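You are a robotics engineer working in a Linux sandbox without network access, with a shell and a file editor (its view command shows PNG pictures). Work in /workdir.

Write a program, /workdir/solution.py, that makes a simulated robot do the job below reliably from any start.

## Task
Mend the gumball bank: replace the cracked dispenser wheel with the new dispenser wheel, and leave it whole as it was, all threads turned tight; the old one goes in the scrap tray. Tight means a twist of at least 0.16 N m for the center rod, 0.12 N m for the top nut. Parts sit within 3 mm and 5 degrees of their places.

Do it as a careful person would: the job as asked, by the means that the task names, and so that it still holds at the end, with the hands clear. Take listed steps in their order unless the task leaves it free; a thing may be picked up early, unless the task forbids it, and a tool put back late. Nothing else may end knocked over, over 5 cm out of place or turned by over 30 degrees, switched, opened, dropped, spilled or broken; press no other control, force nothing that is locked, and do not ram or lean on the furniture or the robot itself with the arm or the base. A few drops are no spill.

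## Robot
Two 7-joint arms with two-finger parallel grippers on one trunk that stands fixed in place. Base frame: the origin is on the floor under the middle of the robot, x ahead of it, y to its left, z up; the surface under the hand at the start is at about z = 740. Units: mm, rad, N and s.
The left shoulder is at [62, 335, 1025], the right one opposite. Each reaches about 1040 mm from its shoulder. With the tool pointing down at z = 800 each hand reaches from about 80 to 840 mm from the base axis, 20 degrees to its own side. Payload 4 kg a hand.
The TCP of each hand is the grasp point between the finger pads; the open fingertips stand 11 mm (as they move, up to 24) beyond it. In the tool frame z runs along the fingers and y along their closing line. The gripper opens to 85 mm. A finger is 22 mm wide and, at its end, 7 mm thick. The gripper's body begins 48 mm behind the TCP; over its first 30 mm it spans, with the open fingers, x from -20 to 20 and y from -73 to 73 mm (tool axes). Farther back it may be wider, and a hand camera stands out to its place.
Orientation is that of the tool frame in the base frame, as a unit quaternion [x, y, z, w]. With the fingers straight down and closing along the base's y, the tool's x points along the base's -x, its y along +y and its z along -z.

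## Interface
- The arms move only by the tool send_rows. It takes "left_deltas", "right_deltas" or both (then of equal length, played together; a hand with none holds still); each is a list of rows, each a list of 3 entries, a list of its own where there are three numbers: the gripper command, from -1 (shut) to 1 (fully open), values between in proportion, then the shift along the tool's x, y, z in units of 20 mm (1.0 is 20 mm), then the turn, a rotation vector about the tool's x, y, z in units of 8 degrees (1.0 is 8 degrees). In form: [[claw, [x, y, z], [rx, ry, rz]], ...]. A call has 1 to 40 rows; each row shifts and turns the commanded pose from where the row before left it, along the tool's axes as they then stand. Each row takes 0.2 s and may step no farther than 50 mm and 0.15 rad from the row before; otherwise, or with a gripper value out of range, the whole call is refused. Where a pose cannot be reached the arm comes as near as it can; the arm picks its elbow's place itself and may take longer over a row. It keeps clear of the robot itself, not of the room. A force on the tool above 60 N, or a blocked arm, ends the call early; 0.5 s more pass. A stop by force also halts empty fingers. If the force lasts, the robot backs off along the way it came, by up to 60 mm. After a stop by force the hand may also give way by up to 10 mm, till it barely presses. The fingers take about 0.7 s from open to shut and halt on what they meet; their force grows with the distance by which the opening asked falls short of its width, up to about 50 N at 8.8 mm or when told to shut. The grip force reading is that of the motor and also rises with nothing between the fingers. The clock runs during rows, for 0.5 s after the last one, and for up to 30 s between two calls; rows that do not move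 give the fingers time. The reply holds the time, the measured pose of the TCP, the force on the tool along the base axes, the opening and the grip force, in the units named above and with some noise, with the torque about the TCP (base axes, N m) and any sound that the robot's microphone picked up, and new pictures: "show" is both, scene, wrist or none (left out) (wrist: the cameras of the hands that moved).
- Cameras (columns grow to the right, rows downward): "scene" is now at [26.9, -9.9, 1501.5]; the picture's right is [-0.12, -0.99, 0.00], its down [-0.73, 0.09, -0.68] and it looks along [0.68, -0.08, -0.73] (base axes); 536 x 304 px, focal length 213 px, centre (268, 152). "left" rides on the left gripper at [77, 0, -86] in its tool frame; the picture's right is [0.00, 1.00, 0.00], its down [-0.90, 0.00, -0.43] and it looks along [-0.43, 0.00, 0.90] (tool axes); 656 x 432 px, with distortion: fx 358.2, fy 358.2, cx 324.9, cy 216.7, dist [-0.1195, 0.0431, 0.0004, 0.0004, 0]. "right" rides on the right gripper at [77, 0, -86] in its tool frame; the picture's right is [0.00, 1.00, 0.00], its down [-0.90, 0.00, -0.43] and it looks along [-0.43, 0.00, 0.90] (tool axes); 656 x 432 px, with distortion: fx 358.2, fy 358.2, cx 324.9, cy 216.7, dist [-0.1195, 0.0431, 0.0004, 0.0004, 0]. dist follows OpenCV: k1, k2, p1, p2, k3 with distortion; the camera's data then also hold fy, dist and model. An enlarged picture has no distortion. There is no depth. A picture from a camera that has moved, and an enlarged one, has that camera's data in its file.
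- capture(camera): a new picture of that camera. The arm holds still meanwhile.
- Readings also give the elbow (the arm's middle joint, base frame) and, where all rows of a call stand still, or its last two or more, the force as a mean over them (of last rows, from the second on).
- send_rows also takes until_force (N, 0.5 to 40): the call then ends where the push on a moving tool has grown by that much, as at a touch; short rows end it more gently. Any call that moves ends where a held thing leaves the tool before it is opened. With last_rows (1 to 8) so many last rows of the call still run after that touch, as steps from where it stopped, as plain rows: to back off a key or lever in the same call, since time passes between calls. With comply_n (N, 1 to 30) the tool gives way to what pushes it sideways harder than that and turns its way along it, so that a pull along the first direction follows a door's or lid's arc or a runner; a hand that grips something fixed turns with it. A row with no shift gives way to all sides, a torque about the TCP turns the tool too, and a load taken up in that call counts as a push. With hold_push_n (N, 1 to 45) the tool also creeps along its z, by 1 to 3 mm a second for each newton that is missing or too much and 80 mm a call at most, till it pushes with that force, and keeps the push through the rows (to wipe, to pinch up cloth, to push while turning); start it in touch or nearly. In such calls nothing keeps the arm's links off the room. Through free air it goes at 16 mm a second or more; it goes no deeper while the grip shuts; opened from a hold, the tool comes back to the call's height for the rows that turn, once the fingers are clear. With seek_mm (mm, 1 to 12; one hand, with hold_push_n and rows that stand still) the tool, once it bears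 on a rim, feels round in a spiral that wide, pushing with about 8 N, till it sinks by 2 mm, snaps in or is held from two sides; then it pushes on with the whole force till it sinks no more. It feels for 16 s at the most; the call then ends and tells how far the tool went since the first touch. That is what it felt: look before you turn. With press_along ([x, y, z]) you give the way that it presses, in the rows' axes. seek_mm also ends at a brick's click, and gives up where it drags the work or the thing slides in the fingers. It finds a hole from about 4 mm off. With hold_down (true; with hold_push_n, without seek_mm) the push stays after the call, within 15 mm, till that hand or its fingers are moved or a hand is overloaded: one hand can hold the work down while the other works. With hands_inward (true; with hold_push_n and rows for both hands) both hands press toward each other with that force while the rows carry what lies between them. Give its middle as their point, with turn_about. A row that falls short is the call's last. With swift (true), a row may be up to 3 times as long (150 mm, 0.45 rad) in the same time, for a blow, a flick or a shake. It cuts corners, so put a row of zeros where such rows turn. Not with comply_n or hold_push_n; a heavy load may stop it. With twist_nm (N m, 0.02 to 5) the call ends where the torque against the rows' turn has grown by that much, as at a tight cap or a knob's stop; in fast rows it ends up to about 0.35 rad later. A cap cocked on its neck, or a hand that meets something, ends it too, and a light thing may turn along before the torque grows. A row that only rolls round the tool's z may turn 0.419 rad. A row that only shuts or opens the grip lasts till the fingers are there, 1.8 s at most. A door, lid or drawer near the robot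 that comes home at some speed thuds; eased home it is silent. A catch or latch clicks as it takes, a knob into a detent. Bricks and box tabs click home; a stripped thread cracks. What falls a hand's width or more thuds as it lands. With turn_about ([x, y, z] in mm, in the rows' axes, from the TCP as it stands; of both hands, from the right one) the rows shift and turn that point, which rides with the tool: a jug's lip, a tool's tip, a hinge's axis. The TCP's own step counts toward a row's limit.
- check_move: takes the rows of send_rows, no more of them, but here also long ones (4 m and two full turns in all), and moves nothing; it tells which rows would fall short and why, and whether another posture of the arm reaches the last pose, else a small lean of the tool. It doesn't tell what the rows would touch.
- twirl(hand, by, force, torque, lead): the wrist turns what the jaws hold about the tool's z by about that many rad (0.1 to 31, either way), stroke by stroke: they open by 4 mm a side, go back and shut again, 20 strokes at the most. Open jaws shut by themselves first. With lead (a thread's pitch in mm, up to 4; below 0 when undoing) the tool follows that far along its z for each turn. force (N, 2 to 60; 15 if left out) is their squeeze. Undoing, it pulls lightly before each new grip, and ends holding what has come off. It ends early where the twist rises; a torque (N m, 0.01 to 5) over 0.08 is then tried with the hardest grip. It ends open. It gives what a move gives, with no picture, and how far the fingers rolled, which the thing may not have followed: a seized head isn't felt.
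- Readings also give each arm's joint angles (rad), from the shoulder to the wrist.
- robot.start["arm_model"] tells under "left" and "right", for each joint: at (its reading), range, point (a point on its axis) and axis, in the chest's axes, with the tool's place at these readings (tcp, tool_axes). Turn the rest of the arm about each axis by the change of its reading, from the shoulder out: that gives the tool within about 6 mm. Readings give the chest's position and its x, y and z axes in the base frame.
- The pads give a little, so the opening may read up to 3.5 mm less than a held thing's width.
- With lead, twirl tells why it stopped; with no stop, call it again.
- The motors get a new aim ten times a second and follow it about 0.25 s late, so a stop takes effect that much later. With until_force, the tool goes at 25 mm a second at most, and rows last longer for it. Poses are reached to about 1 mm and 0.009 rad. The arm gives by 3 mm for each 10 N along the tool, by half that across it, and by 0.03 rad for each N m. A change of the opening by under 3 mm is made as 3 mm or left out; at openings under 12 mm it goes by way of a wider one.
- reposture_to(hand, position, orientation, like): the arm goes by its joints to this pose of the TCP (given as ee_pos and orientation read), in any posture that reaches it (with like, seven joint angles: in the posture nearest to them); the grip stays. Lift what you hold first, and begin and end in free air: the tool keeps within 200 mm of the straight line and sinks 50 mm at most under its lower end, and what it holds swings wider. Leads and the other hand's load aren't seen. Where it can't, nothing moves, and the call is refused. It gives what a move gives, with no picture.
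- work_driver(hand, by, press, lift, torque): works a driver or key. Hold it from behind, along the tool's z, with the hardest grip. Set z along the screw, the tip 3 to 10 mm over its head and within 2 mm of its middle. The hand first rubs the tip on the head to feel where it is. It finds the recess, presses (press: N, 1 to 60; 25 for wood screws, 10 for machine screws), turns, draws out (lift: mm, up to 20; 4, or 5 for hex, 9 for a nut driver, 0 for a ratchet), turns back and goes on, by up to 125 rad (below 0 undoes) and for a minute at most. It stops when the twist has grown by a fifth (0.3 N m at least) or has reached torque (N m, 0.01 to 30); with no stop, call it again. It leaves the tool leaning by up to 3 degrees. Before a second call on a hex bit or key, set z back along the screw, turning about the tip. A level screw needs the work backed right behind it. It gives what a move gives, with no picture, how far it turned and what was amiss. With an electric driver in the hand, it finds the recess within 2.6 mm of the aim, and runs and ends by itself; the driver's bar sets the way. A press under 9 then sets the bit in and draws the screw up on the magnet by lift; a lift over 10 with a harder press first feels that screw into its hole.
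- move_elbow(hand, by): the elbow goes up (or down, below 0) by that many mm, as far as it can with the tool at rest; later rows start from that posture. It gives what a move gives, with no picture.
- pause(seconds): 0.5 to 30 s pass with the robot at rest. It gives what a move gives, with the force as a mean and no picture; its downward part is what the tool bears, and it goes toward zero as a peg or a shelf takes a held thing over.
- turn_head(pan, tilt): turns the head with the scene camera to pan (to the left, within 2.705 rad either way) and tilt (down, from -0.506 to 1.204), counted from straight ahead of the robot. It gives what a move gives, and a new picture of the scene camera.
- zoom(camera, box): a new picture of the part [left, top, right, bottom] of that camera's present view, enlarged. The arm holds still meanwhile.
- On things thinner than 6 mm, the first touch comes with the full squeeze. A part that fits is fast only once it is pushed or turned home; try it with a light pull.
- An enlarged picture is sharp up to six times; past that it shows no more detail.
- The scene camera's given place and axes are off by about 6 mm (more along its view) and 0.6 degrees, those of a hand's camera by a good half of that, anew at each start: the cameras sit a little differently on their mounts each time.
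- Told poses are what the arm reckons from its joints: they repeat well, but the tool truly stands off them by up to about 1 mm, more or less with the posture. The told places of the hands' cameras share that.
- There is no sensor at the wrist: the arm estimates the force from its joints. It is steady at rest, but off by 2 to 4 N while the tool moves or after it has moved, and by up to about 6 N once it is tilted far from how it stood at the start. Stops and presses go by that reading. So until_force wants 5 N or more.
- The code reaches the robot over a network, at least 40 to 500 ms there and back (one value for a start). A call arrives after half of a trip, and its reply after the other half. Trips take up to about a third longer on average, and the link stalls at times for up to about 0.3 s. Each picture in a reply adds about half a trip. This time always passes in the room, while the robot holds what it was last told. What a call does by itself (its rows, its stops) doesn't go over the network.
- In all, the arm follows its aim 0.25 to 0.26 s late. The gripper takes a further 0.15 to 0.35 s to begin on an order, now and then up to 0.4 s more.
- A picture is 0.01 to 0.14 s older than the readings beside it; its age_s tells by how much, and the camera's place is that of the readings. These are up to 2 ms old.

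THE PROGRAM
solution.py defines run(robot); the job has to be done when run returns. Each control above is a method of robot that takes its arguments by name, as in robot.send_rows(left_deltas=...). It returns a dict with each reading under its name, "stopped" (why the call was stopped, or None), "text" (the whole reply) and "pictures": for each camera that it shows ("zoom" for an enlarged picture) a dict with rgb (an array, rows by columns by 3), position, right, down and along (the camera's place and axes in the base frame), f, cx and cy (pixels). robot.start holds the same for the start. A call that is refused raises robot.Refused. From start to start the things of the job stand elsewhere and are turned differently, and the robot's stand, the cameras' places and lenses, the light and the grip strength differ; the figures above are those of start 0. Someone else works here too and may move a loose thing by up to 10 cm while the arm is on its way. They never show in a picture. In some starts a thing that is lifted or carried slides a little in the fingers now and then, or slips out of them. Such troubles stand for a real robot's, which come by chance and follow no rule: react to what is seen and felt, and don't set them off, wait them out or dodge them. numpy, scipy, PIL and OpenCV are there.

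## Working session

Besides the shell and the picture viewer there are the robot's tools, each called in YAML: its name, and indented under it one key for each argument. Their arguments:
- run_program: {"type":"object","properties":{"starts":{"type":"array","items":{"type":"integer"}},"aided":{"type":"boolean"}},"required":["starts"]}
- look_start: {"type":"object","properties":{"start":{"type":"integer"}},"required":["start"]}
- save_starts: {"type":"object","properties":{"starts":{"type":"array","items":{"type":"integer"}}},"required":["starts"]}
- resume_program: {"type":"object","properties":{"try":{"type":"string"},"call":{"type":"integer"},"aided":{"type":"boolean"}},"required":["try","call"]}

Start 0 reads:
t: 0.0
left_ee_pos: [451.1, 85.3, 1079.4]
left_orientation: [0.002, 1.0, 0.0, 0.0]
left_contact_force: [0.0, 0.0, 0.0]
left_wrist_torque: [0.0, 0.0, 0.0]
left_grip_width: 85.1
left_gripper_force: 0.0
left_joint angles: [0.361, 0.379, -0.3, 1.297, 0.11, 1.482, 2.494]
left_elbow: [205.9, 281.0, 1416.1]
right_ee_pos: [340.9, -159.5, 1202.1]
right_orientation: [0.001, 1.0, 0.0, 0.0]
right_contact_force: [0.0, 0.0, 0.0]
right_wrist_torque: [0.0, 0.0, 0.0]
right_grip_width: 85.1
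right_gripper_force: 0.1
right_joint angles: [0.531, 0.051, -0.012, 1.306, 0.0, 1.784, 2.599]
right_elbow: [81.1, -323.9, 1445.0]
chest position: [-0.0, 0.2, 1024.9]
chest axes: [[1.0, -0.0004, 0.0], [0.0004, 1.0, 0.0], [0.0, 0.0, 1.0]]
head pan, tilt: [-0.119, 0.824]
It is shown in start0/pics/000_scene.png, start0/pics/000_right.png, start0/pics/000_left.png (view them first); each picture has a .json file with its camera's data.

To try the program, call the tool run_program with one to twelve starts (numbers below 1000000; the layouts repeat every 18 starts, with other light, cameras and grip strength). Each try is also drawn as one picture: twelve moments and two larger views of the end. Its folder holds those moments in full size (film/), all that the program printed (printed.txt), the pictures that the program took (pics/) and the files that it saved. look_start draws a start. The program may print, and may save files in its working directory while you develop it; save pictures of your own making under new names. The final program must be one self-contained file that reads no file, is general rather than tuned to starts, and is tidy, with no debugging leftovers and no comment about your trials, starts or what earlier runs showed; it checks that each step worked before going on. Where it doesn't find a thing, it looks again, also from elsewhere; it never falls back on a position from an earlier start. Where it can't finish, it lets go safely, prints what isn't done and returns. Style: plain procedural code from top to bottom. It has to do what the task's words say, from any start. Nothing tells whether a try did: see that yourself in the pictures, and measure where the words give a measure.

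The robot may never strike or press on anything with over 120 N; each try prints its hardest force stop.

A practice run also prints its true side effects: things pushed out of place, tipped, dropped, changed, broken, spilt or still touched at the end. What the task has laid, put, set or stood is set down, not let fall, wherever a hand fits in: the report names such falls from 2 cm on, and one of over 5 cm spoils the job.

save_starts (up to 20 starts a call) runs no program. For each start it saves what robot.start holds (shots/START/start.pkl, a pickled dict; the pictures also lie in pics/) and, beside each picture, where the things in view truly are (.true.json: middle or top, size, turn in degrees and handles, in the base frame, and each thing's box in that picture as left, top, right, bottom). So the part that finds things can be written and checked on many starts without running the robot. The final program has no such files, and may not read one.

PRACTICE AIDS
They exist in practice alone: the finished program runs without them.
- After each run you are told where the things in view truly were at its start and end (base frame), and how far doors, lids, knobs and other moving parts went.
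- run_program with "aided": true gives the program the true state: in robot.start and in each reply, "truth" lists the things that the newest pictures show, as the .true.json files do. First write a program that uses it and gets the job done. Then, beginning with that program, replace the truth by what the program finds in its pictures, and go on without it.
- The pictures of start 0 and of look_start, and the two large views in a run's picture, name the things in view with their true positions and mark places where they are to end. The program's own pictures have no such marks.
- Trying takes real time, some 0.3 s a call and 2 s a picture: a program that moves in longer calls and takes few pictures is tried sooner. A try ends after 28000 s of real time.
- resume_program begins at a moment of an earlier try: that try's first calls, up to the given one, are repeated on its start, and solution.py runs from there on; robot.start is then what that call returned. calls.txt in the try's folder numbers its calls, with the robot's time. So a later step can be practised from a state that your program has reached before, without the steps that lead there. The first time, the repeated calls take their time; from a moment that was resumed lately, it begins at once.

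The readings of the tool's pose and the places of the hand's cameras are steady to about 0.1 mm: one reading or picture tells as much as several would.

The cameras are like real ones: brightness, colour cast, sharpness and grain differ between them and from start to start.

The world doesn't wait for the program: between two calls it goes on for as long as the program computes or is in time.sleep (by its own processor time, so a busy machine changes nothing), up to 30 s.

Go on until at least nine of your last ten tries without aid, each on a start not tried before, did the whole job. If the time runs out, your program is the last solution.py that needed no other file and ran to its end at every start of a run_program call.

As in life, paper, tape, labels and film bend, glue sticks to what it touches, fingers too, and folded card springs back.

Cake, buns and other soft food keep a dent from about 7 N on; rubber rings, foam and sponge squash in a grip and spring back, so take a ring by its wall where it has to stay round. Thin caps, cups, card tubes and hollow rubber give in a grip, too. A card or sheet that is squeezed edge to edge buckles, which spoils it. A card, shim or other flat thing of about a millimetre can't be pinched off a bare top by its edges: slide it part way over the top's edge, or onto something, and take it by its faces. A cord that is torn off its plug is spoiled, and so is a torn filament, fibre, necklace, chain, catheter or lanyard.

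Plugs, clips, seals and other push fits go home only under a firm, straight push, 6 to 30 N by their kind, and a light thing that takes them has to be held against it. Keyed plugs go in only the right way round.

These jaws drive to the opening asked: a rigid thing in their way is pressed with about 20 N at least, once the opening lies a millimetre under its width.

```bash
cd /workdir; ls -laR . | head -50; cat start0/pics/*.json; nproc; python3 -c "import cv2, scipy, numpy; print(cv2.__version__, scipy.__version__, numpy.__version__)"
```

```text
.:
total 16
drwxr-xr-x  4 agent agent 4096 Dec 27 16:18 .
drwxr-xr-x 22 root  root  4096 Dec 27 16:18 ..
drwxr-xr-x  2 agent agent 4096 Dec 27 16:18 pics
drwxr-xr-x  3 agent agent 4096 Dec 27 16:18 start0

./pics:
total 8
drwxr-xr-x 2 agent agent 4096 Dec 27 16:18 .
drwxr-xr-x 4 agent agent 4096 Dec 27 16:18 ..

./start0:
total 12
drwxr-xr-x 3 agent agent 4096 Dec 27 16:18 .
drwxr-xr-x 4 agent agent 4096 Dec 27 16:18 ..
drwxr-xr-x 2 agent agent 4096 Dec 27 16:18 pics

./start0/pics:
total 928
drwxr-xr-x 2 agent agent   4096 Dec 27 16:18 .
drwxr-xr-x 3 agent agent   4096 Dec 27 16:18 ..
-rw-r--r-- 1 agent agent    272 Jan  1  1970 000_left.json
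-rw-r--r-- 1 agent agent 381837 Jan  1  1970 000_left.png
-rw-r--r-- 1 agent agent    273 Jan  1  1970 000_right.json
-rw-r--r-- 1 agent agent 289295 Jan  1  1970 000_right.png
-rw-r--r-- 1 agent agent    193 Jan  1  1970 000_scene.json
-rw-r--r-- 1 agent agent 253416 Jan  1  1970 000_scene.png
{"position": [374.1, 86.5, 1166.6], "right": [0.0028, 1.0, -0.0007], "down": [0.9031, -0.0022, 0.4293], "along": [0.4293, -0.0018, -0.9031], "f": 358.2, "cx": 324.9, "cy": 216.7, "fy": 358.2, "dist": [-0.1195, 0.0431, 0.0004, 0.0004, 0], "model": "radial", "age_s": 0.036}{"position": [264.5, -159.8, 1288.4], "right": [0.0008, 1.0, -0.0006], "down": [0.9028, -0.0005, 0.4301], "along": [0.4301, -0.001, -0.9028], "f": 358.2, "cx": 324.9, "cy": 216.7, "fy": 358.2, "dist": [-0.1195, 0.0431, 0.0004, 0.0004, 0], "model": "radial", "age_s": 0.048}{"position": [26.9, -9.9, 1501.5], "right": [-0.1196, -0.9928, 0.0], "down": [-0.7279, 0.0877, -0.68], "along": [0.6752, -0.0813, -0.7332], "f": 212.7, "cx": 268.0, "cy": 152.0, "age_s": 0.044}2
4.12.0 1.16.1 2.3.5
```

View /workdir/start0/pics/000_scene.png

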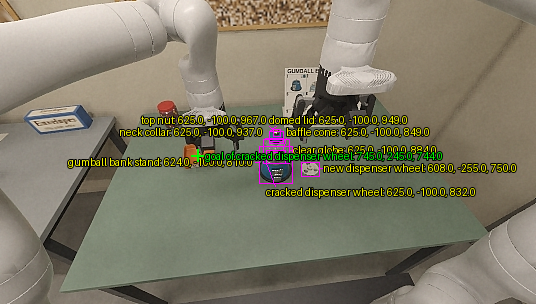

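View /workdir/start0/pics/000_right.png

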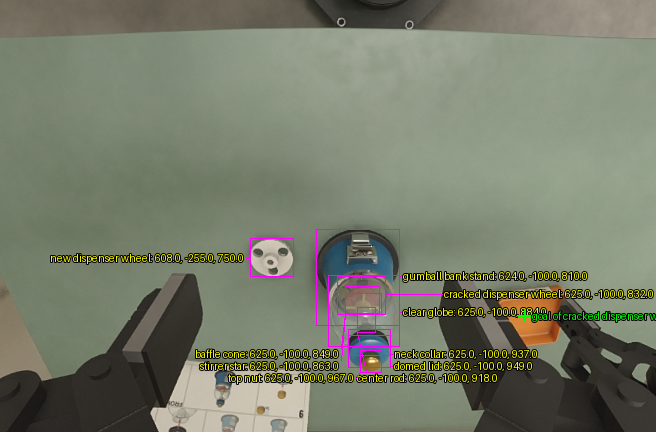

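View /workdir/start0/pics/000_left.png

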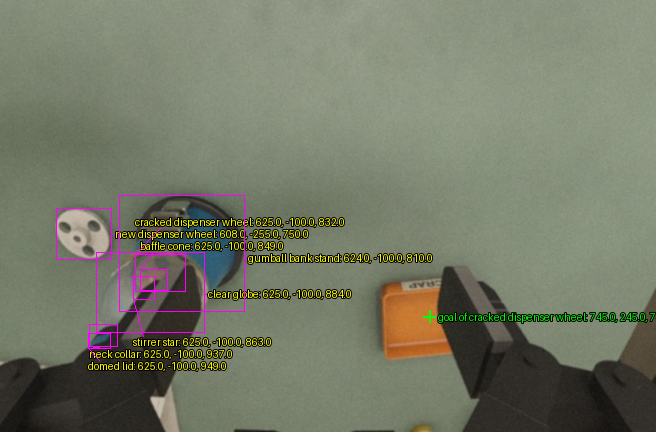

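save_starts:
  starts: [0,1,2,3,4,5,6,7,8,9,10,11,12,13,14,15,16,17]

```text
shots/0: start.pkl, pics/000_scene.true.json, pics/000_right.true.json, pics/000_left.true.json
shots/1: start.pkl, pics/000_scene.true.json, pics/000_right.true.json, pics/000_left.true.json
shots/2: start.pkl, pics/000_scene.true.json, pics/000_right.true.json, pics/000_left.true.json
shots/3: start.pkl, pics/000_scene.true.json, pics/000_right.true.json, pics/000_left.true.json
shots/4: start.pkl, pics/000_scene.true.json, pics/000_right.true.json, pics/000_left.true.json
shots/5: start.pkl, pics/000_scene.true.json, pics/000_right.true.json, pics/000_left.true.json
shots/6: start.pkl, pics/000_scene.true.json, pics/000_right.true.json, pics/000_left.true.json
shots/7: start.pkl, pics/000_scene.true.json, pics/000_right.true.json, pics/000_left.true.json
shots/8: start.pkl, pics/000_scene.true.json, pics/000_right.true.json, pics/000_left.true.json
shots/9: start.pkl, pics/000_scene.true.json, pics/000_right.true.json, pics/000_left.true.json
shots/10: start.pkl, pics/000_scene.true.json, pics/000_right.true.json, pics/000_left.true.json
shots/11: start.pkl, pics/000_scene.true.json, pics/000_right.true.json, pics/000_left.true.json
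shots/12: start.pkl, pics/000_scene.true.json, pics/000_right.true.json, pics/000_left.true.json
shots/13: start.pkl, pics/000_scene.true.json, pics/000_right.true.json, pics/000_left.true.json
shots/14: start.pkl, pics/000_scene.true.json, pics/000_right.true.json, pics/000_left.true.json
shots/15: start.pkl, pics/000_scene.true.json, pics/000_right.true.json, pics/000_left.true.json
shots/16: start.pkl, pics/000_scene.true.json, pics/000_right.true.json, pics/000_left.true.json
shots/17: start.pkl, pics/000_scene.true.json, pics/000_right.true.json, pics/000_left.true.json
```

```bash
cd /workdir; ls shots/0 shots/0/pics; cat shots/0/pics/000_right.true.json; echo; cat shots/0/pics/000_scene.true.json; python3 -c "
import pickle
d=pickle.load(open('shots/0/start.pkl','rb'))
for k,v in d.items():
    if k=='pictures':
        for c,p in v.items(): print(c,{a:(b if a!='rgb' else b.shape) for a,b in p.items()})
    else: print(k,repr(v))
"
```

```text
shots/0:
pics
start.pkl

shots/0/pics:
000_left.json
000_left.png
000_left.true.json
000_right.json
000_right.png
000_right.true.json
000_scene.json
000_scene.png
000_scene.true.json
{"time_s": 0.0, "things": [{"name": "new dispenser wheel", "centre": [608.0, -255.0, 750.0], "size": [77.0, 77.0, 20.0], "yaw": -27.0, "tilt": 0, "foot_top_z": [740.0, 760.0], "box": [250, 238, 293, 276]}, {"name": "baffle cone", "centre": [625.0, -100.0, 849.0], "size": [52.0, 52.0, 15.0], "yaw": -90.0, "tilt": 0, "foot_top_z": [842.0, 857.0], "box": [345, 286, 379, 313]}, {"name": "stirrer star", "centre": [625.0, -100.0, 863.0], "size": [54.0, 54.0, 12.0], "yaw": -90.0, "tilt": 0, "foot_top_z": [857.0, 868.0], "box": [345, 293, 381, 314]}, {"name": "clear globe", "centre": [625.0, -100.0, 884.0], "size": [106.0, 103.0, 102.0], "yaw": -90.0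, "tilt": 0, "foot_top_z": [833.0, 935.0], "box": [328, 275, 399, 346]}, {"name": "neck collar", "centre": [625.0, -100.0, 937.0], "size": [55.0, 55.0, 16.0], "yaw": -90.0, "tilt": 0, "foot_top_z": [929.0, 945.0], "box": [348, 329, 390, 355]}, {"name": "domed lid", "centre": [625.0, -100.0, 949.0], "size": [53.0, 53.0, 20.0], "yaw": -90.0, "tilt": 0, "foot_top_z": [939.0, 959.0], "box": [348, 335, 390, 367]}, {"name": "center rod", "centre": [625.0, -100.0, 918.0], "size": [26.0, 26.0, 98.0], "yaw": -90.0, "tilt": 0, "foot_top_z": [870.0, 967.0], "box": [357, 307, 375, 332]}, {"name": "top nut", "centre": [625.0, -100.0, 967.0], "size": [26.0, 26.0, 17.0], "yaw": -90.0, "tilt": 0, "foot_top_z": [959.0, 976.0], "box": [360, 350, 381, 372]}, {"name": "cracked dispenser wheel", "centre": [625.0, -100.0, 832.0], "size": [77.0, 77.0, 20.0], "yaw": -90.0, "tilt": 0, "foot_top_z": [822.0, 842.0], "box": [337, 276, 385, 314]}, {"name": "scrap", "top": [745.0, 245.0, 744.0], "size": [134.0, 124.0], "yaw": -84.0}, {"name": "gumball bank stand", "centre": [624.0, -100.0, 810.0], "size": [150.0, 151.0, 140.0], "yaw": -90.0, "tilt": 0, "foot_top_z": [740.0, 880.0], "box": [316, 229, 399, 325]}]}
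{"time_s": 0.0, "things": [{"name": "new dispenser wheel", "centre": [608.0, -255.0, 750.0], "size": [77.0, 77.0, 20.0], "yaw": -27.0, "tilt": 0, "foot_top_z": [740.0, 760.0], "box": [301, 162, 319, 176]}, {"name": "baffle cone", "centre": [625.0, -100.0, 849.0], "size": [52.0, 52.0, 15.0], "yaw": -90.0, "tilt": 0, "foot_top_z": [842.0, 857.0], "box": [269, 152, 282, 159]}, {"name": "stirrer star", "centre": [625.0, -100.0, 863.0], "size": [54.0, 54.0, 12.0], "yaw": -90.0, "tilt": 0, "foot_top_z": [857.0, 868.0]}, {"name": "clear globe", "centre": [625.0, -100.0, 884.0], "size": [106.0, 103.0, 102.0], "yaw": -90.0, "tilt": 0, "foot_top_z": [833.0, 935.0], "box": [263, 139, 289, 163]}, {"name": "neck collar", "centre": [625.0, -100.0, 937.0], "size": [55.0, 55.0, 16.0], "yaw": -90.0, "tilt": 0, "foot_top_z": [929.0, 945.0], "box": [269, 138, 283, 143]}, {"name": "domed lid", "centre": [625.0, -100.0, 949.0], "size": [53.0, 53.0, 20.0], "yaw": -90.0, "tilt": 0, "foot_top_z": [939.0, 959.0], "box": [269, 131, 283, 141]}, {"name": "center rod", "centre": [625.0, -100.0, 918.0], "size": [26.0, 26.0, 98.0], "yaw": -90.0, "tilt": 0, "foot_top_z": [870.0, 967.0]}, {"name": "top nut", "centre": [625.0, -100.0, 967.0], "size": [26.0, 26.0, 17.0], "yaw": -90.0, "tilt": 0, "foot_top_z": [959.0, 976.0], "box": [273, 129, 280, 136]}, {"name": "cracked dispenser wheel", "centre": [625.0, -100.0, 832.0], "size": [77.0, 77.0, 20.0], "yaw": -90.0, "tilt": 0, "foot_top_z": [822.0, 842.0], "box": [266, 150, 285, 163]}, {"name": "scrap", "top": [745.0, 245.0, 744.0], "size": [134.0, 124.0], "yaw": -84.0}, {"name": "gumball bank stand", "centre": [624.0, -100.0, 810.0], "size": [150.0, 151.0, 140.0], "yaw": -90.0, "tilt": 0, "foot_top_z": [740.0, 880.0], "box": [259, 146, 292, 183]}]}stopped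 None
text 't: 0.0\nleft_ee_pos: [451.1, 85.3, 1079.4]\nleft_orientation: [0.002, 1.0, 0.0, 0.0]\nleft_contact_force: [0.0, 0.0, 0.0]\nleft_wrist_torque: [0.0, 0.0, 0.0]\nleft_grip_width: 85.1\nleft_gripper_force: 0.0\nleft_joint angles: [0.361, 0.379, -0.3, 1.297, 0.11, 1.482, 2.494]\nleft_elbow: [205.9, 281.0, 1416.1]\nright_ee_pos: [340.9, -159.5, 1202.1]\nright_orientation: [0.001, 1.0, 0.0, 0.0]\nright_contact_force: [0.0, 0.0, 0.0]\nright_wrist_torque: [0.0, 0.0, 0.0]\nright_grip_width: 85.1\nright_gripper_force: 0.1\nright_joint angles: [0.531, 0.051, -0.012, 1.306, 0.0, 1.784, 2.599]\nright_elbow: [81.1, -323.9, 1445.0]\nchest position: [-0.0, 0.2, 1024.9]\nchest axes: [[1.0, -0.0004, 0.0], [0.0004, 1.0, 0.0], [0.0, 0.0, 1.0]]\nhead pan, tilt: [-0.119, 0.824]'
t 0.0
left_ee_pos [451.1, 85.3, 1079.4]
left_orientation [0.002, 1.0, 0.0, 0.0]
left_contact_force [0.0, 0.0, 0.0]
left_wrist_torque [0.0, 0.0, 0.0]
left_grip_width 85.1
left_gripper_force 0.0
left_joint angles [0.361, 0.379, -0.3, 1.297, 0.11, 1.482, 2.494]
left_elbow [205.9, 281.0, 1416.1]
right_ee_pos [340.9, -159.5, 1202.1]
right_orientation [0.001, 1.0, 0.0, 0.0]
right_contact_force [0.0, 0.0, 0.0]
right_wrist_torque [0.0, 0.0, 0.0]
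right_grip_width 85.1
right_gripper_force 0.1
right_joint angles [0.531, 0.051, -0.012, 1.306, 0.0, 1.784, 2.599]
right_elbow [81.1, -323.9, 1445.0]
chest position [-0.0, 0.2, 1024.9]
chest axes [[1.0, -0.0004, 0.0], [0.0004, 1.0, 0.0], [0.0, 0.0, 1.0]]
head pan, tilt [-0.119, 0.824]
scene {'position': array([  26.9,   -9.9, 1501.5]), 'right': array([-0.1196, -0.9928,  0.    ]), 'down': array([-0.7279,  0.0877, -0.68  ]), 'along': array([ 0.6752, -0.0813, -0.7332]), 'f': 212.7, 'cx': 268.0, 'cy': 152.0, 'age_s': 0.044, 'rgb': (304, 536, 3)}
right {'position': array([ 264.5, -159.8, 1288.4]), 'right': array([ 8.e-04,  1.e+00, -6.e-04]), 'down': array([ 9.028e-01, -5.000e-04,  4.301e-01]), 'along': array([ 0.4301, -0.001 , -0.9028]), 'f': 358.2, 'cx': 324.9, 'cy': 216.7, 'fy': 358.2, 'dist': array([-0.1195,  0.0431,  0.0004,  0.0004,  0.    ]), 'model': 'radial', 'age_s': 0.048, 'rgb': (432, 656, 3)}
left {'position': array([ 374.1,   86.5, 1166.6]), 'right': array([ 2.8e-03,  1.0e+00, -7.0e-04]), 'down': array([ 0.9031, -0.0022,  0.4293]), 'along': array([ 0.4293, -0.0018, -0.9031]), 'f': 358.2, 'cx': 324.9, 'cy': 216.7, 'fy': 358.2, 'dist': array([-0.1195,  0.0431,  0.0004,  0.0004,  0.    ]), 'model': 'radial', 'age_s': 0.036, 'rgb': (432, 656, 3)}
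arm_model {'left': {'at': [0.36093, 0.37909, -0.30072, 1.29713, 0.10961, 1.48161, 2.4932], 'range': [[-3.05433, 3.05433], [-2.19911, 2.19911], [-3.05433, 3.05433], [0.03491, 2.53073], [-3.05433, 3.05433], [-2.04204, 2.04204], [-3.05433, 3.05433]], 'point': [[60.0, 330.0, -128.4], [61.9, 335.0, 0.0], [137.0, 313.5, 195.4], [206.1, 280.9, 391.6], [367.4, 150.0, 373.6], [451.1, 85.9, 364.2], [450.9, 85.6, 196.7]], 'axis': [[0.0, 0.0, -1.0], [0.3532, 0.9355, 0.0], [0.3463, -0.1307, 0.929], [0.5948, 0.7964, -0.1096], [0.792, -0.6039, -0.0894], [0.6063, 0.7953, -0.0007], [-0.0006, -0.0004, -1.0]], 'slides': [False, False, False, False, False, False, False], 'tcp': [450.9, 85.6, 54.7], 'tool_axes': [[-1.0, 0.003, 0.0006], [0.003, 1.0, -0.0004], [-0.0006, -0.0004, -1.0]]}, 'right': {'at': [0.53023, 0.05149, -0.01274, 1.30603, 0.0007, 1.78442, 2.5981], 'range': [[-3.05433, 3.05433], [-2.19911, 2.19911], [-3.05433, 3.05433], [0.03491, 2.53073], [-3.05433, 3.05433], [-2.04204, 2.04204], [-3.05433, 3.05433]], 'point': [[60.0, -330.0, -128.4], [62.7, -334.6, 0.0], [75.3, -334.7, 210.1], [81.3, -323.7, 420.2], [252.4, -213.1, 464.3], [341.0, -159.4, 486.8], [340.9, -159.3, 319.3]], 'axis': [[0.0, 0.0, 1.0], [-0.5057, 0.8627, 0.0], [-0.0444, -0.026, -0.9987], [-0.5166, 0.8562, 0.0007], [-0.8369, -0.5048, -0.2118], [-0.5165, 0.8563, -0.0001], [0.0002, 0.0002, 1.0]], 'slides': [False, False, False, False, False, False, False], 'tcp': [340.9, -159.4, 177.3], 'tool_axes': [[-1.0, 0.0007, 0.0002], [0.0007, 1.0, -0.0002], [-0.0002, -0.0002, -1.0]]}}
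```

```bash
cd /workdir; python3 -c "
import pickle, json
for s in range(18):
    d=pickle.load(open(f'shots/{s}/start.pkl','rb'))
    th={}
    for c in ['scene','left','right']:
        for t in json.load(open(f'shots/{s}/pics/000_{c}.true.json'))['things']:
            th[t['name']]=t
    print('==',s,d['left_ee_pos'],d['right_ee_pos'],d['head pan, tilt'],d['chest position'], d['pictures']['scene']['position'])
    for n,t in th.items():
        print('   ',n,t.get('centre',t.get('top')),t['size'],t['yaw'],t.get('foot_top_z'))
" > truth.txt; head -60 truth.txt; grep -E "==|stand|new|scrap" truth.txt
python3 -c "
from PIL import Image
for c,name in (('scene','ms'),('right','mr'),('left','ml')):
    ims=[Image.open(f'/workdir/shots/{s}/pics/000_{c}.png') for s in range(18)]
    w,h=ims[0].size
    M=Image.new('RGB',(w*3,h*6))
    for i,im in enumerate(ims): M.paste(im,((i%3)*w,(i//3)*h))
    M.save(f'/workdir/pics/{name}.png')
"
```

```text
== 0 [451.1, 85.3, 1079.4] [340.9, -159.5, 1202.1] [-0.119, 0.824] [-0.0, 0.2, 1024.9] [  26.9   -9.9 1501.5]
    new dispenser wheel [608.0, -255.0, 750.0] [77.0, 77.0, 20.0] -27.0 [740.0, 760.0]
    baffle cone [625.0, -100.0, 849.0] [52.0, 52.0, 15.0] -90.0 [842.0, 857.0]
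    stirrer star [625.0, -100.0, 863.0] [54.0, 54.0, 12.0] -90.0 [857.0, 868.0]
    clear globe [625.0, -100.0, 884.0] [106.0, 103.0, 102.0] -90.0 [833.0, 935.0]
    neck collar [625.0, -100.0, 937.0] [55.0, 55.0, 16.0] -90.0 [929.0, 945.0]
    domed lid [625.0, -100.0, 949.0] [53.0, 53.0, 20.0] -90.0 [939.0, 959.0]
    center rod [625.0, -100.0, 918.0] [26.0, 26.0, 98.0] -90.0 [870.0, 967.0]
    top nut [625.0, -100.0, 967.0] [26.0, 26.0, 17.0] -90.0 [959.0, 976.0]
    cracked dispenser wheel [625.0, -100.0, 832.0] [77.0, 77.0, 20.0] -90.0 [822.0, 842.0]
    scrap [745.0, 245.0, 744.0] [134.0, 124.0] -84.0 None
    gumball bank stand [624.0, -100.0, 810.0] [150.0, 151.0, 140.0] -90.0 [740.0, 880.0]
== 1 [431.5, 159.8, 1116.5] [414.7, -198.2, 1146.6] [-0.033, 0.915] [0.1, -0.1, 1024.9] [  22.3   -2.5 1494.1]
    new dispenser wheel [586.0, -240.0, 750.0] [77.0, 77.0, 20.0] -37.0 [740.0, 760.0]
    baffle cone [575.0, 0.0, 849.0] [52.0, 52.0, 15.0] -90.0 [842.0, 857.0]
    stirrer star [575.0, 0.0, 863.0] [54.0, 54.0, 12.0] -90.0 [857.0, 868.0]
    clear globe [575.0, 0.0, 884.0] [106.0, 103.0, 102.0] -90.0 [833.0, 935.0]
    neck collar [575.0, 0.0, 937.0] [55.0, 55.0, 16.0] -90.0 [929.0, 945.0]
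    domed lid [575.0, 0.0, 949.0] [53.0, 53.0, 20.0] -90.0 [939.0, 959.0]
    center rod [575.0, 0.0, 918.0] [26.0, 26.0, 98.0] -90.0 [870.0, 967.0]
    top nut [575.0, 0.0, 967.0] [26.0, 26.0, 17.0] -90.0 [959.0, 976.0]
    cracked dispenser wheel [575.0, 0.0, 832.0] [77.0, 77.0, 20.0] -90.0 [822.0, 842.0]
    scrap [539.0, 226.0, 744.0] [134.0, 124.0] -119.0 None
    scrap tray [539.0, 226.0, 755.0] [140.0, 130.0, 30.0] -119.0 [740.0, 770.0]
    gumball bank stand [574.0, 0.0, 810.0] [150.0, 151.0, 140.0] -90.0 [740.0, 880.0]
== 2 [427.0, 170.9, 1103.7] [346.5, -144.7, 1207.0] [0.012, 0.817] [-0.2, 0.1, 1024.8] [2.780e+01 1.000e+00 1.502e+03]
    new dispenser wheel [657.0, -210.0, 750.0] [77.0, 77.0, 20.0] 171.0 [740.0, 760.0]
    baffle cone [625.0, 0.0, 849.0] [52.0, 52.0, 15.0] -90.0 [842.0, 857.0]
    stirrer star [625.0, 0.0, 863.0] [54.0, 54.0, 12.0] -90.0 [857.0, 868.0]
    clear globe [625.0, 0.0, 884.0] [106.0, 103.0, 102.0] -90.0 [833.0, 935.0]
    neck collar [625.0, 0.0, 937.0] [55.0, 55.0, 16.0] -90.0 [929.0, 945.0]
    domed lid [625.0, 0.0, 949.0] [53.0, 53.0, 20.0] -90.0 [939.0, 959.0]
    center rod [625.0, 0.0, 918.0] [26.0, 26.0, 98.0] -90.0 [870.0, 967.0]
    top nut [625.0, 0.0, 967.0] [26.0, 26.0, 17.0] -90.0 [959.0, 976.0]
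    cracked dispenser wheel [625.0, 0.0, 832.0] [77.0, 77.0, 20.0] -90.0 [822.0, 842.0]
    scrap [800.0, 286.0, 744.0] [134.0, 124.0] -101.0 None
    gumball bank stand [624.0, 0.0, 810.0] [150.0, 151.0, 140.0] -90.0 [740.0, 880.0]
== 3 [453.2, 77.7, 1079.2] [386.9, -248.5, 1176.1] [-0.206, 0.894] [-0.0, -0.2, 1024.8] [  21.8  -16.3 1495.8]
    new dispenser wheel [480.0, -462.0, 750.0] [77.0, 77.0, 20.0] -133.0 [740.0, 760.0]
    baffle cone [575.0, -150.0, 849.0] [52.0, 52.0, 15.0] -90.0 [842.0, 857.0]
    stirrer star [575.0, -150.0, 863.0] [54.0, 54.0, 12.0] -90.0 [857.0, 868.0]
    clear globe [575.0, -150.0, 884.0] [106.0, 103.0, 102.0] -90.0 [833.0, 935.0]
    neck collar [575.0, -150.0, 937.0] [55.0, 55.0, 16.0] -90.0 [929.0, 945.0]
    domed lid [575.0, -150.0, 949.0] [53.0, 53.0, 20.0] -90.0 [939.0, 959.0]
    center rod [575.0, -150.0, 918.0] [26.0, 26.0, 98.0] -90.0 [870.0, 967.0]
    top nut [575.0, -150.0, 967.0] [26.0, 26.0, 17.0] -90.0 [959.0, 976.0]
    cracked dispenser wheel [575.0, -150.0, 832.0] [77.0, 77.0, 20.0] -90.0 [822.0, 842.0]
    scrap [614.0, 245.0, 744.0] [134.0, 124.0] -125.0 None
    gumball bank stand [574.0, -150.0, 810.0] [150.0, 151.0, 140.0] -90.0 [740.0, 880.0]
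    scrap tray [614.0, 245.0, 755.0] [140.0, 130.0, 30.0] -125.0 [740.0, 770.0]
== 4 [399.7, 228.1, 1171.3] [339.6, -160.8, 1180.1] [0.161, 0.857] [-0.0, -0.0, 1024.8] [  24.6   13.1 1498.7]
    new dispenser wheel [665.0, -183.0, 750.0] [77.0, 77.0, 20.0] 139.0 [740.0, 760.0]
    baffle cone [625.0, 0.0, 849.0] [52.0, 52.0, 15.0] -90.0 [842.0, 857.0]
    stirrer star [625.0, 0.0, 863.0] [54.0, 54.0, 12.0] -90.0 [857.0, 868.0]
    clear globe [625.0, 0.0, 884.0] [106.0, 103.0, 102.0] -90.0 [833.0, 935.0]
    neck collar [625.0, 0.0, 937.0] [55.0, 55.0, 16.0] -90.0 [929.0, 945.0]
    domed lid [625.0, 0.0, 949.0] [53.0, 53.0, 20.0] -90.0 [939.0, 959.0]
    center rod [625.0, 0.0, 918.0] [26.0, 26.0, 98.0] -90.0 [870.0, 967.0]
    top nut [625.0, 0.0, 967.0] [26.0, 26.0, 17.0] -90.0 [959.0, 976.0]
    cracked dispenser wheel [625.0, 0.0, 832.0] [77.0, 77.0, 20.0] -90.0 [822.0, 842.0]
== 0 [451.1, 85.3, 1079.4] [340.9, -159.5, 1202.1] [-0.119, 0.824] [-0.0, 0.2, 1024.9] [  26.9   -9.9 1501.5]
    new dispenser wheel [608.0, -255.0, 750.0] [77.0, 77.0, 20.0] -27.0 [740.0, 760.0]
    scrap [745.0, 245.0, 744.0] [134.0, 124.0] -84.0 None
    gumball bank stand [624.0, -100.0, 810.0] [150.0, 151.0, 140.0] -90.0 [740.0, 880.0]
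== 1 [431.5, 159.8, 1116.5] [414.7, -198.2, 1146.6] [-0.033, 0.915] [0.1, -0.1, 1024.9] [  22.3   -2.5 1494.1]
    new dispenser wheel [586.0, -240.0, 750.0] [77.0, 77.0, 20.0] -37.0 [740.0, 760.0]
    scrap [539.0, 226.0, 744.0] [134.0, 124.0] -119.0 None
    scrap tray [539.0, 226.0, 755.0] [140.0, 130.0, 30.0] -119.0 [740.0, 770.0]
    gumball bank stand [574.0, 0.0, 810.0] [150.0, 151.0, 140.0] -90.0 [740.0, 880.0]
== 2 [427.0, 170.9, 1103.7] [346.5, -144.7, 1207.0] [0.012, 0.817] [-0.2, 0.1, 1024.8] [2.780e+01 1.000e+00 1.502e+03]
    new dispenser wheel [657.0, -210.0, 750.0] [77.0, 77.0, 20.0] 171.0 [740.0, 760.0]
    scrap [800.0, 286.0, 744.0] [134.0, 124.0] -101.0 None
    gumball bank stand [624.0, 0.0, 810.0] [150.0, 151.0, 140.0] -90.0 [740.0, 880.0]
== 3 [453.2, 77.7, 1079.2] [386.9, -248.5, 1176.1] [-0.206, 0.894] [-0.0, -0.2, 1024.8] [  21.8  -16.3 1495.8]
    new dispenser wheel [480.0, -462.0, 750.0] [77.0, 77.0, 20.0] -133.0 [740.0, 760.0]
    scrap [614.0, 245.0, 744.0] [134.0, 124.0] -125.0 None
    gumball bank stand [574.0, -150.0, 810.0] [150.0, 151.0, 140.0] -90.0 [740.0, 880.0]
    scrap tray [614.0, 245.0, 755.0] [140.0, 130.0, 30.0] -125.0 [740.0, 770.0]
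== 4 [399.7, 228.1, 1171.3] [339.6, -160.8, 1180.1] [0.161, 0.857] [-0.0, -0.0, 1024.8] [  24.6   13.1 1498.7]
    new dispenser wheel [665.0, -183.0, 750.0] [77.0, 77.0, 20.0] 139.0 [740.0, 760.0]
    scrap [624.0, 316.0, 744.0] [134.0, 124.0] -87.0 None
== 5 [445.8, 113.9, 1125.5] [368.3, -275.9, 1182.3] [0.033, 1.077] [0.1, -0.0, 1024.8] [  11.3    2.2 1482.2]
    new dispenser wheel [516.0, -416.0, 750.0] [77.0, 77.0, 20.0] -59.0 [740.0, 760.0]
    scrap [636.0, 140.0, 744.0] [134.0, 124.0] -80.0 None
    scrap tray [636.0, 140.0, 755.0] [140.0, 130.0, 30.0] -80.0 [740.0, 770.0]
    gumball bank stand [574.0, -100.0, 810.0] [150.0, 151.0, 140.0] -90.0 [740.0, 880.0]
== 6 [336.5, 167.8, 1171.0] [419.6, -187.0, 1131.5] [-0.072, 0.88] [-0.1, -0.0, 1024.7] [  24.2   -5.8 1496.9]
    new dispenser wheel [600.0, -291.0, 750.0] [77.0, 77.0, 20.0] 11.0 [740.0, 760.0]
    scrap [575.0, 250.0, 744.0] [134.0, 124.0] -114.0 None
    gumball bank stand [624.0, 0.0, 810.0] [150.0, 151.0, 140.0] -90.0 [740.0, 880.0]
== 7 [359.9, 109.7, 1148.0] [348.4, -143.2, 1163.7] [-0.044, 0.855] [0.1, -0.1, 1024.7] [  25.7   -3.6 1498.8]
    new dispenser wheel [598.0, -213.0, 750.0] [77.0, 77.0, 20.0] 17.0 [740.0, 760.0]
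    scrap [715.0, 173.0, 744.0] [134.0, 124.0] -123.0 None
== 8 [421.4, 184.1, 1159.5] [394.3, -236.3, 1170.1] [-0.054, 0.831] [-0.1, -0.0, 1024.9] [  27.    -4.4 1500.9]
    new dispenser wheel [599.0, -302.0, 750.0] [77.0, 77.0, 20.0] -136.0 [740.0, 760.0]
    scrap [715.0, 289.0, 744.0] [134.0, 124.0] -58.0 None
== 9 [361.3, 104.8, 1167.3] [415.9, -196.1, 1100.0] [0.0, 0.911] [-0.0, 0.1, 1024.7] [  22.5    0.  1494.3]
    new dispenser wheel [461.0, -313.0, 750.0] [77.0, 77.0, 20.0] 147.0 [740.0, 760.0]
    scrap [684.0, 301.0, 744.0] [134.0, 124.0] -75.0 None
    gumball bank stand [624.0, -100.0, 810.0] [150.0, 151.0, 140.0] -90.0 [740.0, 880.0]
== 10 [346.3, 148.4, 1176.7] [364.4, -94.0, 1161.5] [-0.073, 0.881] [0.1, 0.2, 1024.8] [  24.    -6.  1496.7]
    new dispenser wheel [539.0, -210.0, 750.0] [77.0, 77.0, 20.0] -24.0 [740.0, 760.0]
    scrap [745.0, 306.0, 744.0] [134.0, 124.0] -123.0 None
== 11 [452.8, 80.5, 1079.0] [350.8, -297.3, 1187.8] [-0.201, 0.876] [-0.1, 0.0, 1024.9] [  22.9  -16.1 1497.2]
    new dispenser wheel [575.0, -306.0, 750.0] [77.0, 77.0, 20.0] 138.0 [740.0, 760.0]
    scrap [575.0, 116.0, 744.0] [134.0, 124.0] -89.0 None
    scrap tray [575.0, 116.0, 755.0] [140.0, 130.0, 30.0] -89.0 [740.0, 770.0]
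    gumball bank stand [624.0, -150.0, 810.0] [150.0, 151.0, 140.0] -90.0 [740.0, 880.0]
== 12 [426.5, 172.6, 1111.7] [334.8, -172.0, 1181.4] [-0.279, 0.927] [0.0, 0.1, 1024.9] [  18.6  -21.4 1493.2]
    new dispenser wheel [490.0, -190.0, 750.0] [77.0, 77.0, 20.0] 87.0 [740.0, 760.0]
    scrap [565.0, 189.0, 744.0] [134.0, 124.0] -102.0 None
    scrap tray [565.0, 189.0, 755.0] [140.0, 130.0, 30.0] -102.0 [740.0, 770.0]
    gumball bank stand [574.0, -50.0, 810.0] [150.0, 151.0, 140.0] -90.0 [740.0, 880.0]
== 13 [443.4, 121.9, 1111.2] [407.8, -211.7, 1128.4] [0.122, 0.845] [0.2, 0.2, 1024.5] [  25.7   10.  1499.6]
    new dispenser wheel [674.0, -294.0, 750.0] [77.0, 77.0, 20.0] -7.0 [740.0, 760.0]
    scrap [704.0, 318.0, 744.0] [134.0, 124.0] -114.0 None
    gumball bank stand [574.0, -50.0, 810.0] [150.0, 151.0, 140.0] -90.0 [740.0, 880.0]
== 14 [416.4, 195.7, 1159.6] [350.0, -136.9, 1177.3] [0.103, 0.916] [0.1, 0.0, 1024.5] [  21.8    8.  1493.9]
    new dispenser wheel [428.0, -93.0, 750.0] [77.0, 77.0, 20.0] 87.0 [740.0, 760.0]
    scrap [546.0, 240.0, 744.0] [134.0, 124.0] -72.0 None
    scrap tray [546.0, 240.0, 755.0] [140.0, 130.0, 30.0] -72.0 [740.0, 770.0]
== 15 [362.5, 100.8, 1174.4] [410.5, -208.2, 1099.1] [-0.12, 0.899] [0.1, -0.0, 1024.9] [  22.7   -9.5 1495.4]
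    new dispenser wheel [532.0, -303.0, 750.0] [77.0, 77.0, 20.0] 113.0 [740.0, 760.0]
    scrap [551.0, 178.0, 744.0] [134.0, 124.0] -111.0 None
    gumball bank stand [574.0, -100.0, 810.0] [150.0, 151.0, 140.0] -90.0 [740.0, 880.0]
== 16 [441.3, 128.7, 1079.2] [400.7, -225.4, 1179.9] [-0.003, 0.871] [0.0, 0.0, 1024.9] [ 2.4800e+01 -2.0000e-01  1.4976e+03]
    new dispenser wheel [646.0, -223.0, 750.0] [77.0, 77.0, 20.0] 34.0 [740.0, 760.0]
    scrap [598.0, 222.0, 744.0] [134.0, 124.0] -124.0 None
    gumball bank stand [574.0, -50.0, 810.0] [150.0, 151.0, 140.0] -90.0 [740.0, 880.0]
    scrap tray [598.0, 222.0, 755.0] [140.0, 130.0, 30.0] -124.0 [740.0, 770.0]
== 17 [335.4, 171.1, 1202.9] [339.0, -163.4, 1177.6] [0.124, 0.881] [0.1, -0.1, 1024.7] [  23.6    9.9 1496.7]
    new dispenser wheel [577.0, -185.0, 750.0] [77.0, 77.0, 20.0] -14.0 [740.0, 760.0]
    scrap [727.0, 231.0, 744.0] [134.0, 124.0] -115.0 None
```

View /workdir/pics/ms.png

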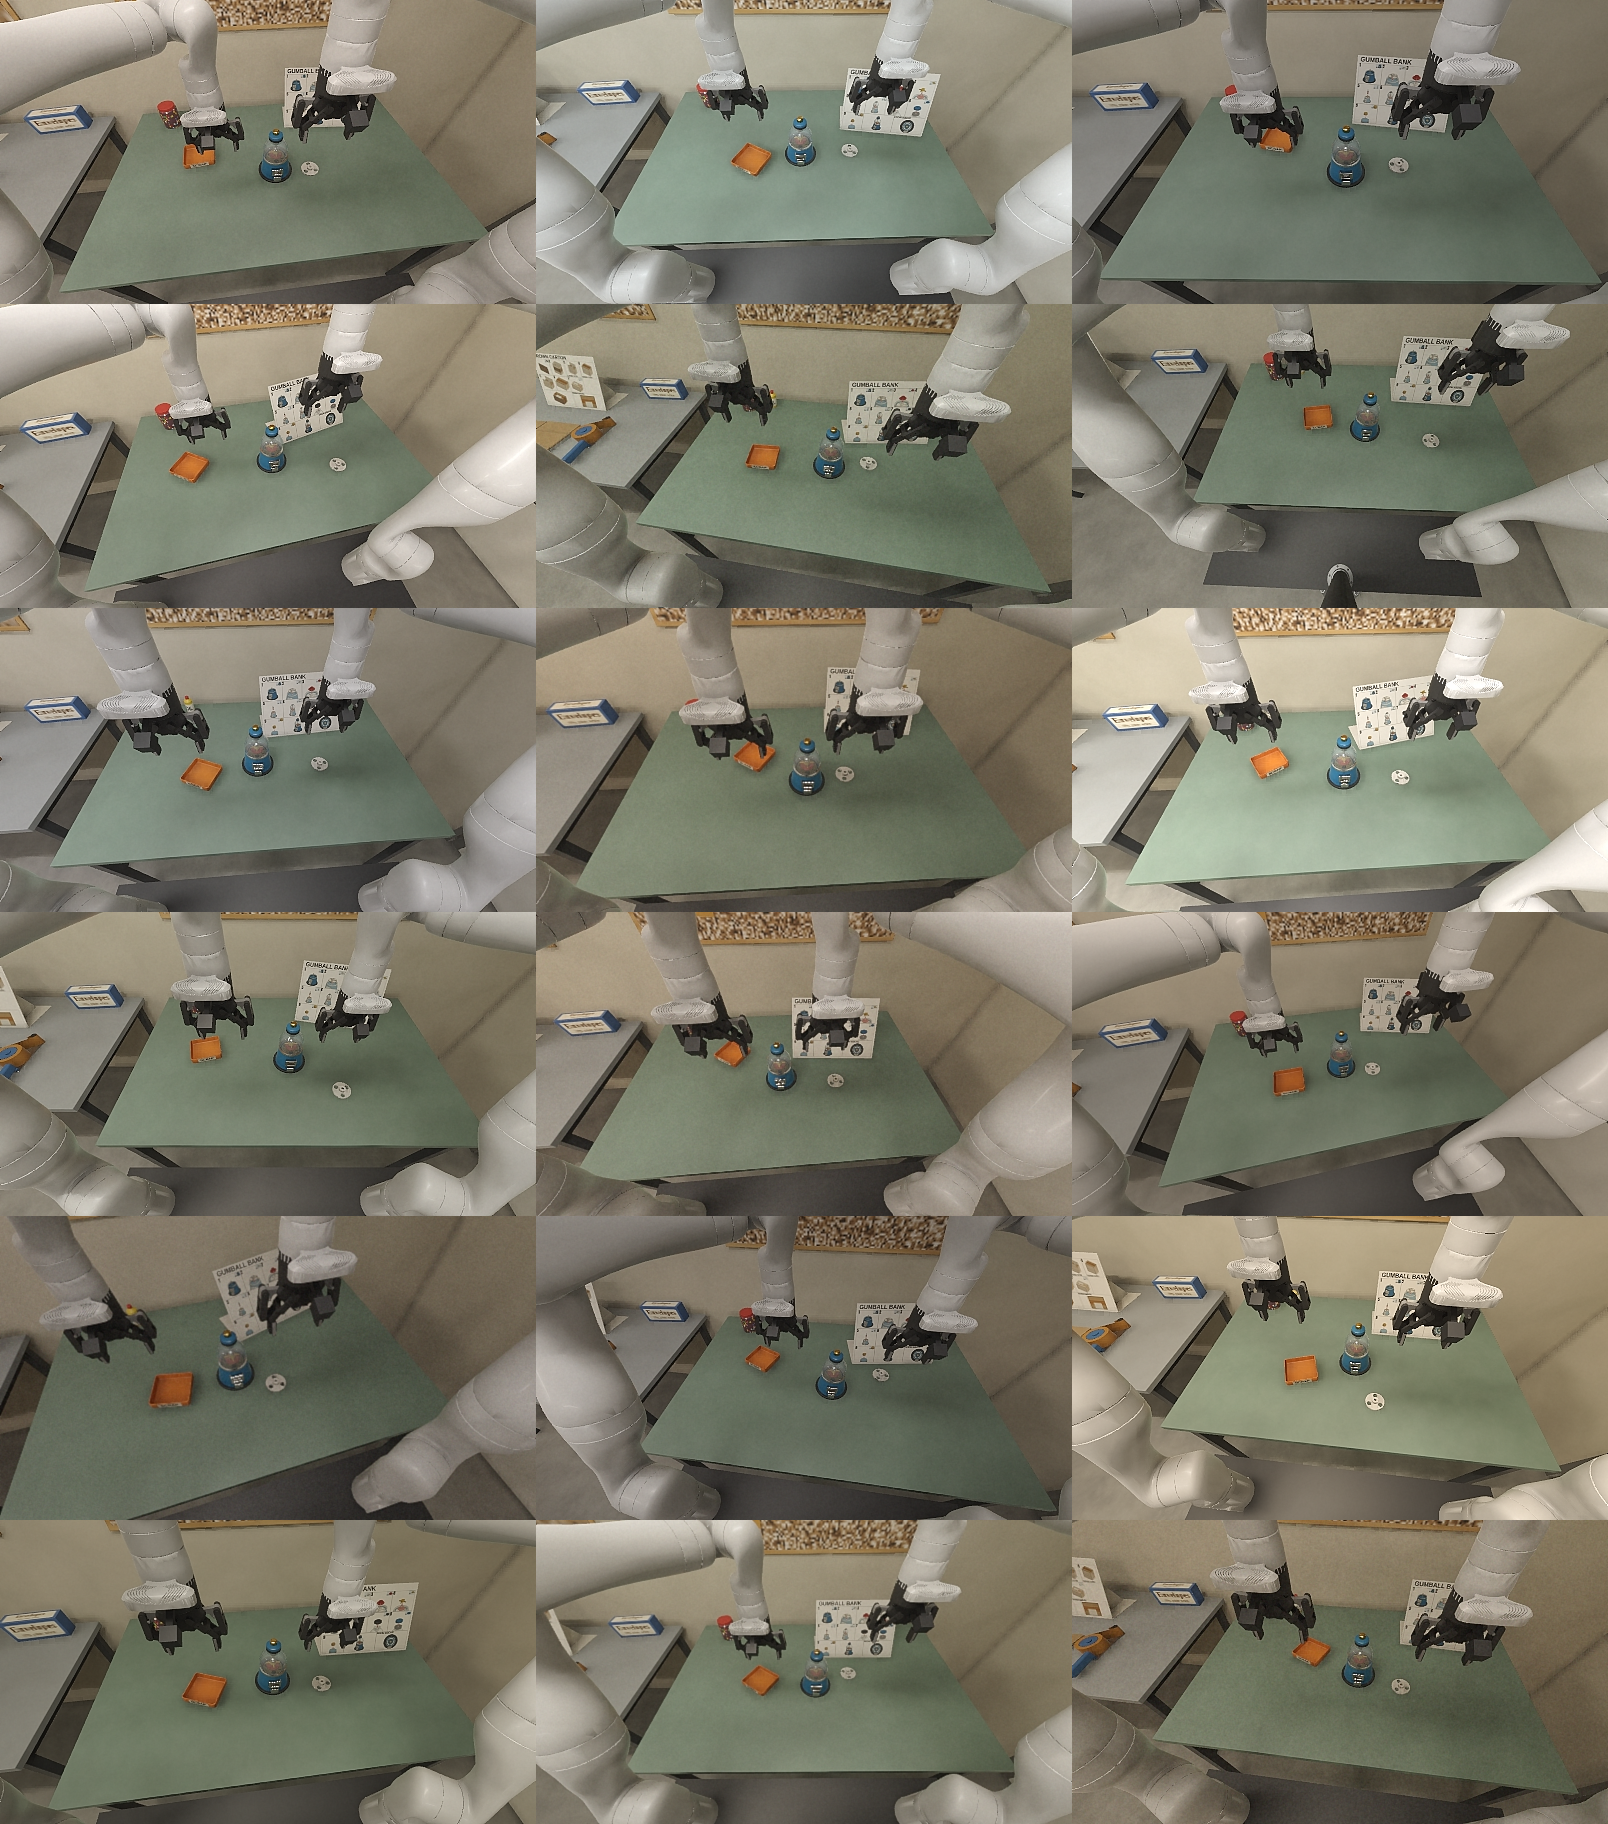

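```bash
mkdir -p /workdir/dev && cd /workdir && cat > dev/lib0.py <<'EOF'
import numpy as np, cv2, json, pickle
from scipy.spatial.transform import Rotation as Rot
from PIL import Image

DOWN = Rot.from_quat([0, 1, 0, 0])
class S: pass

def down(yaw=0.0, pitch=0.0):
    return Rot.from_euler('z', yaw, degrees=True) * Rot.from_euler('y', -pitch, degrees=True) * DOWN

def init(robot):
    S.robot = robot; S.last = robot.start
    S.claw = {h: min(1.0, robot.start[h + '_grip_width'] / 42.5 - 1) for h in ('left', 'right')}
    S.truth = {}
    note(robot.start)

def note(r):
    S.last = r
    for t in r.get('truth', []) or []:
        S.truth[t['name']] = t
    return r

def pose(h):
    return np.array(S.last[h + '_ee_pos']), Rot.from_quat(S.last[h + '_orientation'])

def rows_to(h, p, R=None, step=40.0, turn=0.14, claw=None, start=None):
    p0, R0 = start or pose(h)
    R = R0 if R is None else R
    p = np.array(p, float)
    rv = (R0.inv() * R).as_rotvec()
    n = max(1, int(np.ceil(max(np.linalg.norm(p - p0) / step, np.linalg.norm(rv) / turn))))
    c = S.claw[h] if claw is None else claw
    rows = []
    for i in range(n):
        Ri = R0 * Rot.from_rotvec(rv * i / n)
        rows.append([c, (Ri.inv().apply((p - p0) / n) / 20).tolist(), (np.degrees(rv / n) / 8).tolist()])
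    return rows

def send(h, rows, **kw):
    for i in range(0, len(rows), 40):
        r = note(S.robot.send_rows(**{h + '_deltas': rows[i:i + 40]}, **kw))
        if r['stopped']: print('   stopped:', r['stopped']); break
    S.claw[h] = rows[-1][0]
    return r

def move(h, p, R=None, step=40.0, claw=None, **kw):
    return send(h, rows_to(h, p, R, step, claw=claw), **kw)

def grip(h, w, n=1):
    c = float(np.clip(w / 42.5 - 1, -1, 1))
    return send(h, [[c, [0, 0, 0], [0, 0, 0]]] * n)

def st(h, tag=''):
    r = S.last
    print(tag, 't', r['t'], r[h + '_ee_pos'], r[h + '_orientation'], 'F', r[h + '_contact_force'], 'T', r[h + '_wrist_torque'], 'w', r[h + '_grip_width'], 'gf', r[h + '_gripper_force'])

def save(name, pic):
    Image.fromarray(pic['rgb']).save(name + '.png')
    pickle.dump(pic, open(name + '.pkl', 'wb'))

def cap(cam, name):
    r = note(S.robot.capture(camera=cam)); save(name, r['pictures'][cam]); return r['pictures'][cam]

def zoom(cam, box, name):
    r = note(S.robot.zoom(camera=cam, box=[int(b) for b in box])); save(name, r['pictures']['zoom']); return r['pictures']['zoom']

def proj(pic, P):
    d = np.atleast_2d(np.array(P, float)) - pic['position']
    x = d @ pic['right'] / (d @ pic['along']); y = d @ pic['down'] / (d @ pic['along'])
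    if 'dist' in pic:
        k1, k2, p1, p2, k3 = pic['dist']; r2 = x * x + y * y
        k = 1 + k1 * r2 + k2 * r2 ** 2 + k3 * r2 ** 3
        x, y = x * k + 2 * p1 * x * y + p2 * (r2 + 2 * x * x), y * k + p1 * (r2 + 2 * y * y) + 2 * p2 * x * y
    return np.stack([pic['cx'] + pic['f'] * x, pic['cy'] + pic.get('fy', pic['f']) * y], -1)
EOF
cat > dev/e1.py <<'EOF'
def run(robot):
    init(robot)
    print(robot.start.get('truth'))
    B = np.array([575., 0, 0])
    move('left', [380, 330, 1150])
    move('right', [430, -330, 1100], down(0, 35))
    cap('scene', 'a_scene')
    zoom('scene', [300, 55, 420, 145], 'a_card')
    zoom('scene', [220, 110, 310, 175], 'a_bank')
    move('right', [650, -250, 1000], down(0, 30))
    cap('right', 'b_right')
    zoom('right', [200, 150, 450, 400], 'b_z')
    move('right', [430, -250, 1000], down(0, 30))
    # side view of the bank
    move('right', [430, 0, 950], down(0, 75))
    st('right')
    cap('right', 'c_right')
EOF
cat dev/lib0.py dev/e1.py > solution.py
```

```text
(no output)
```

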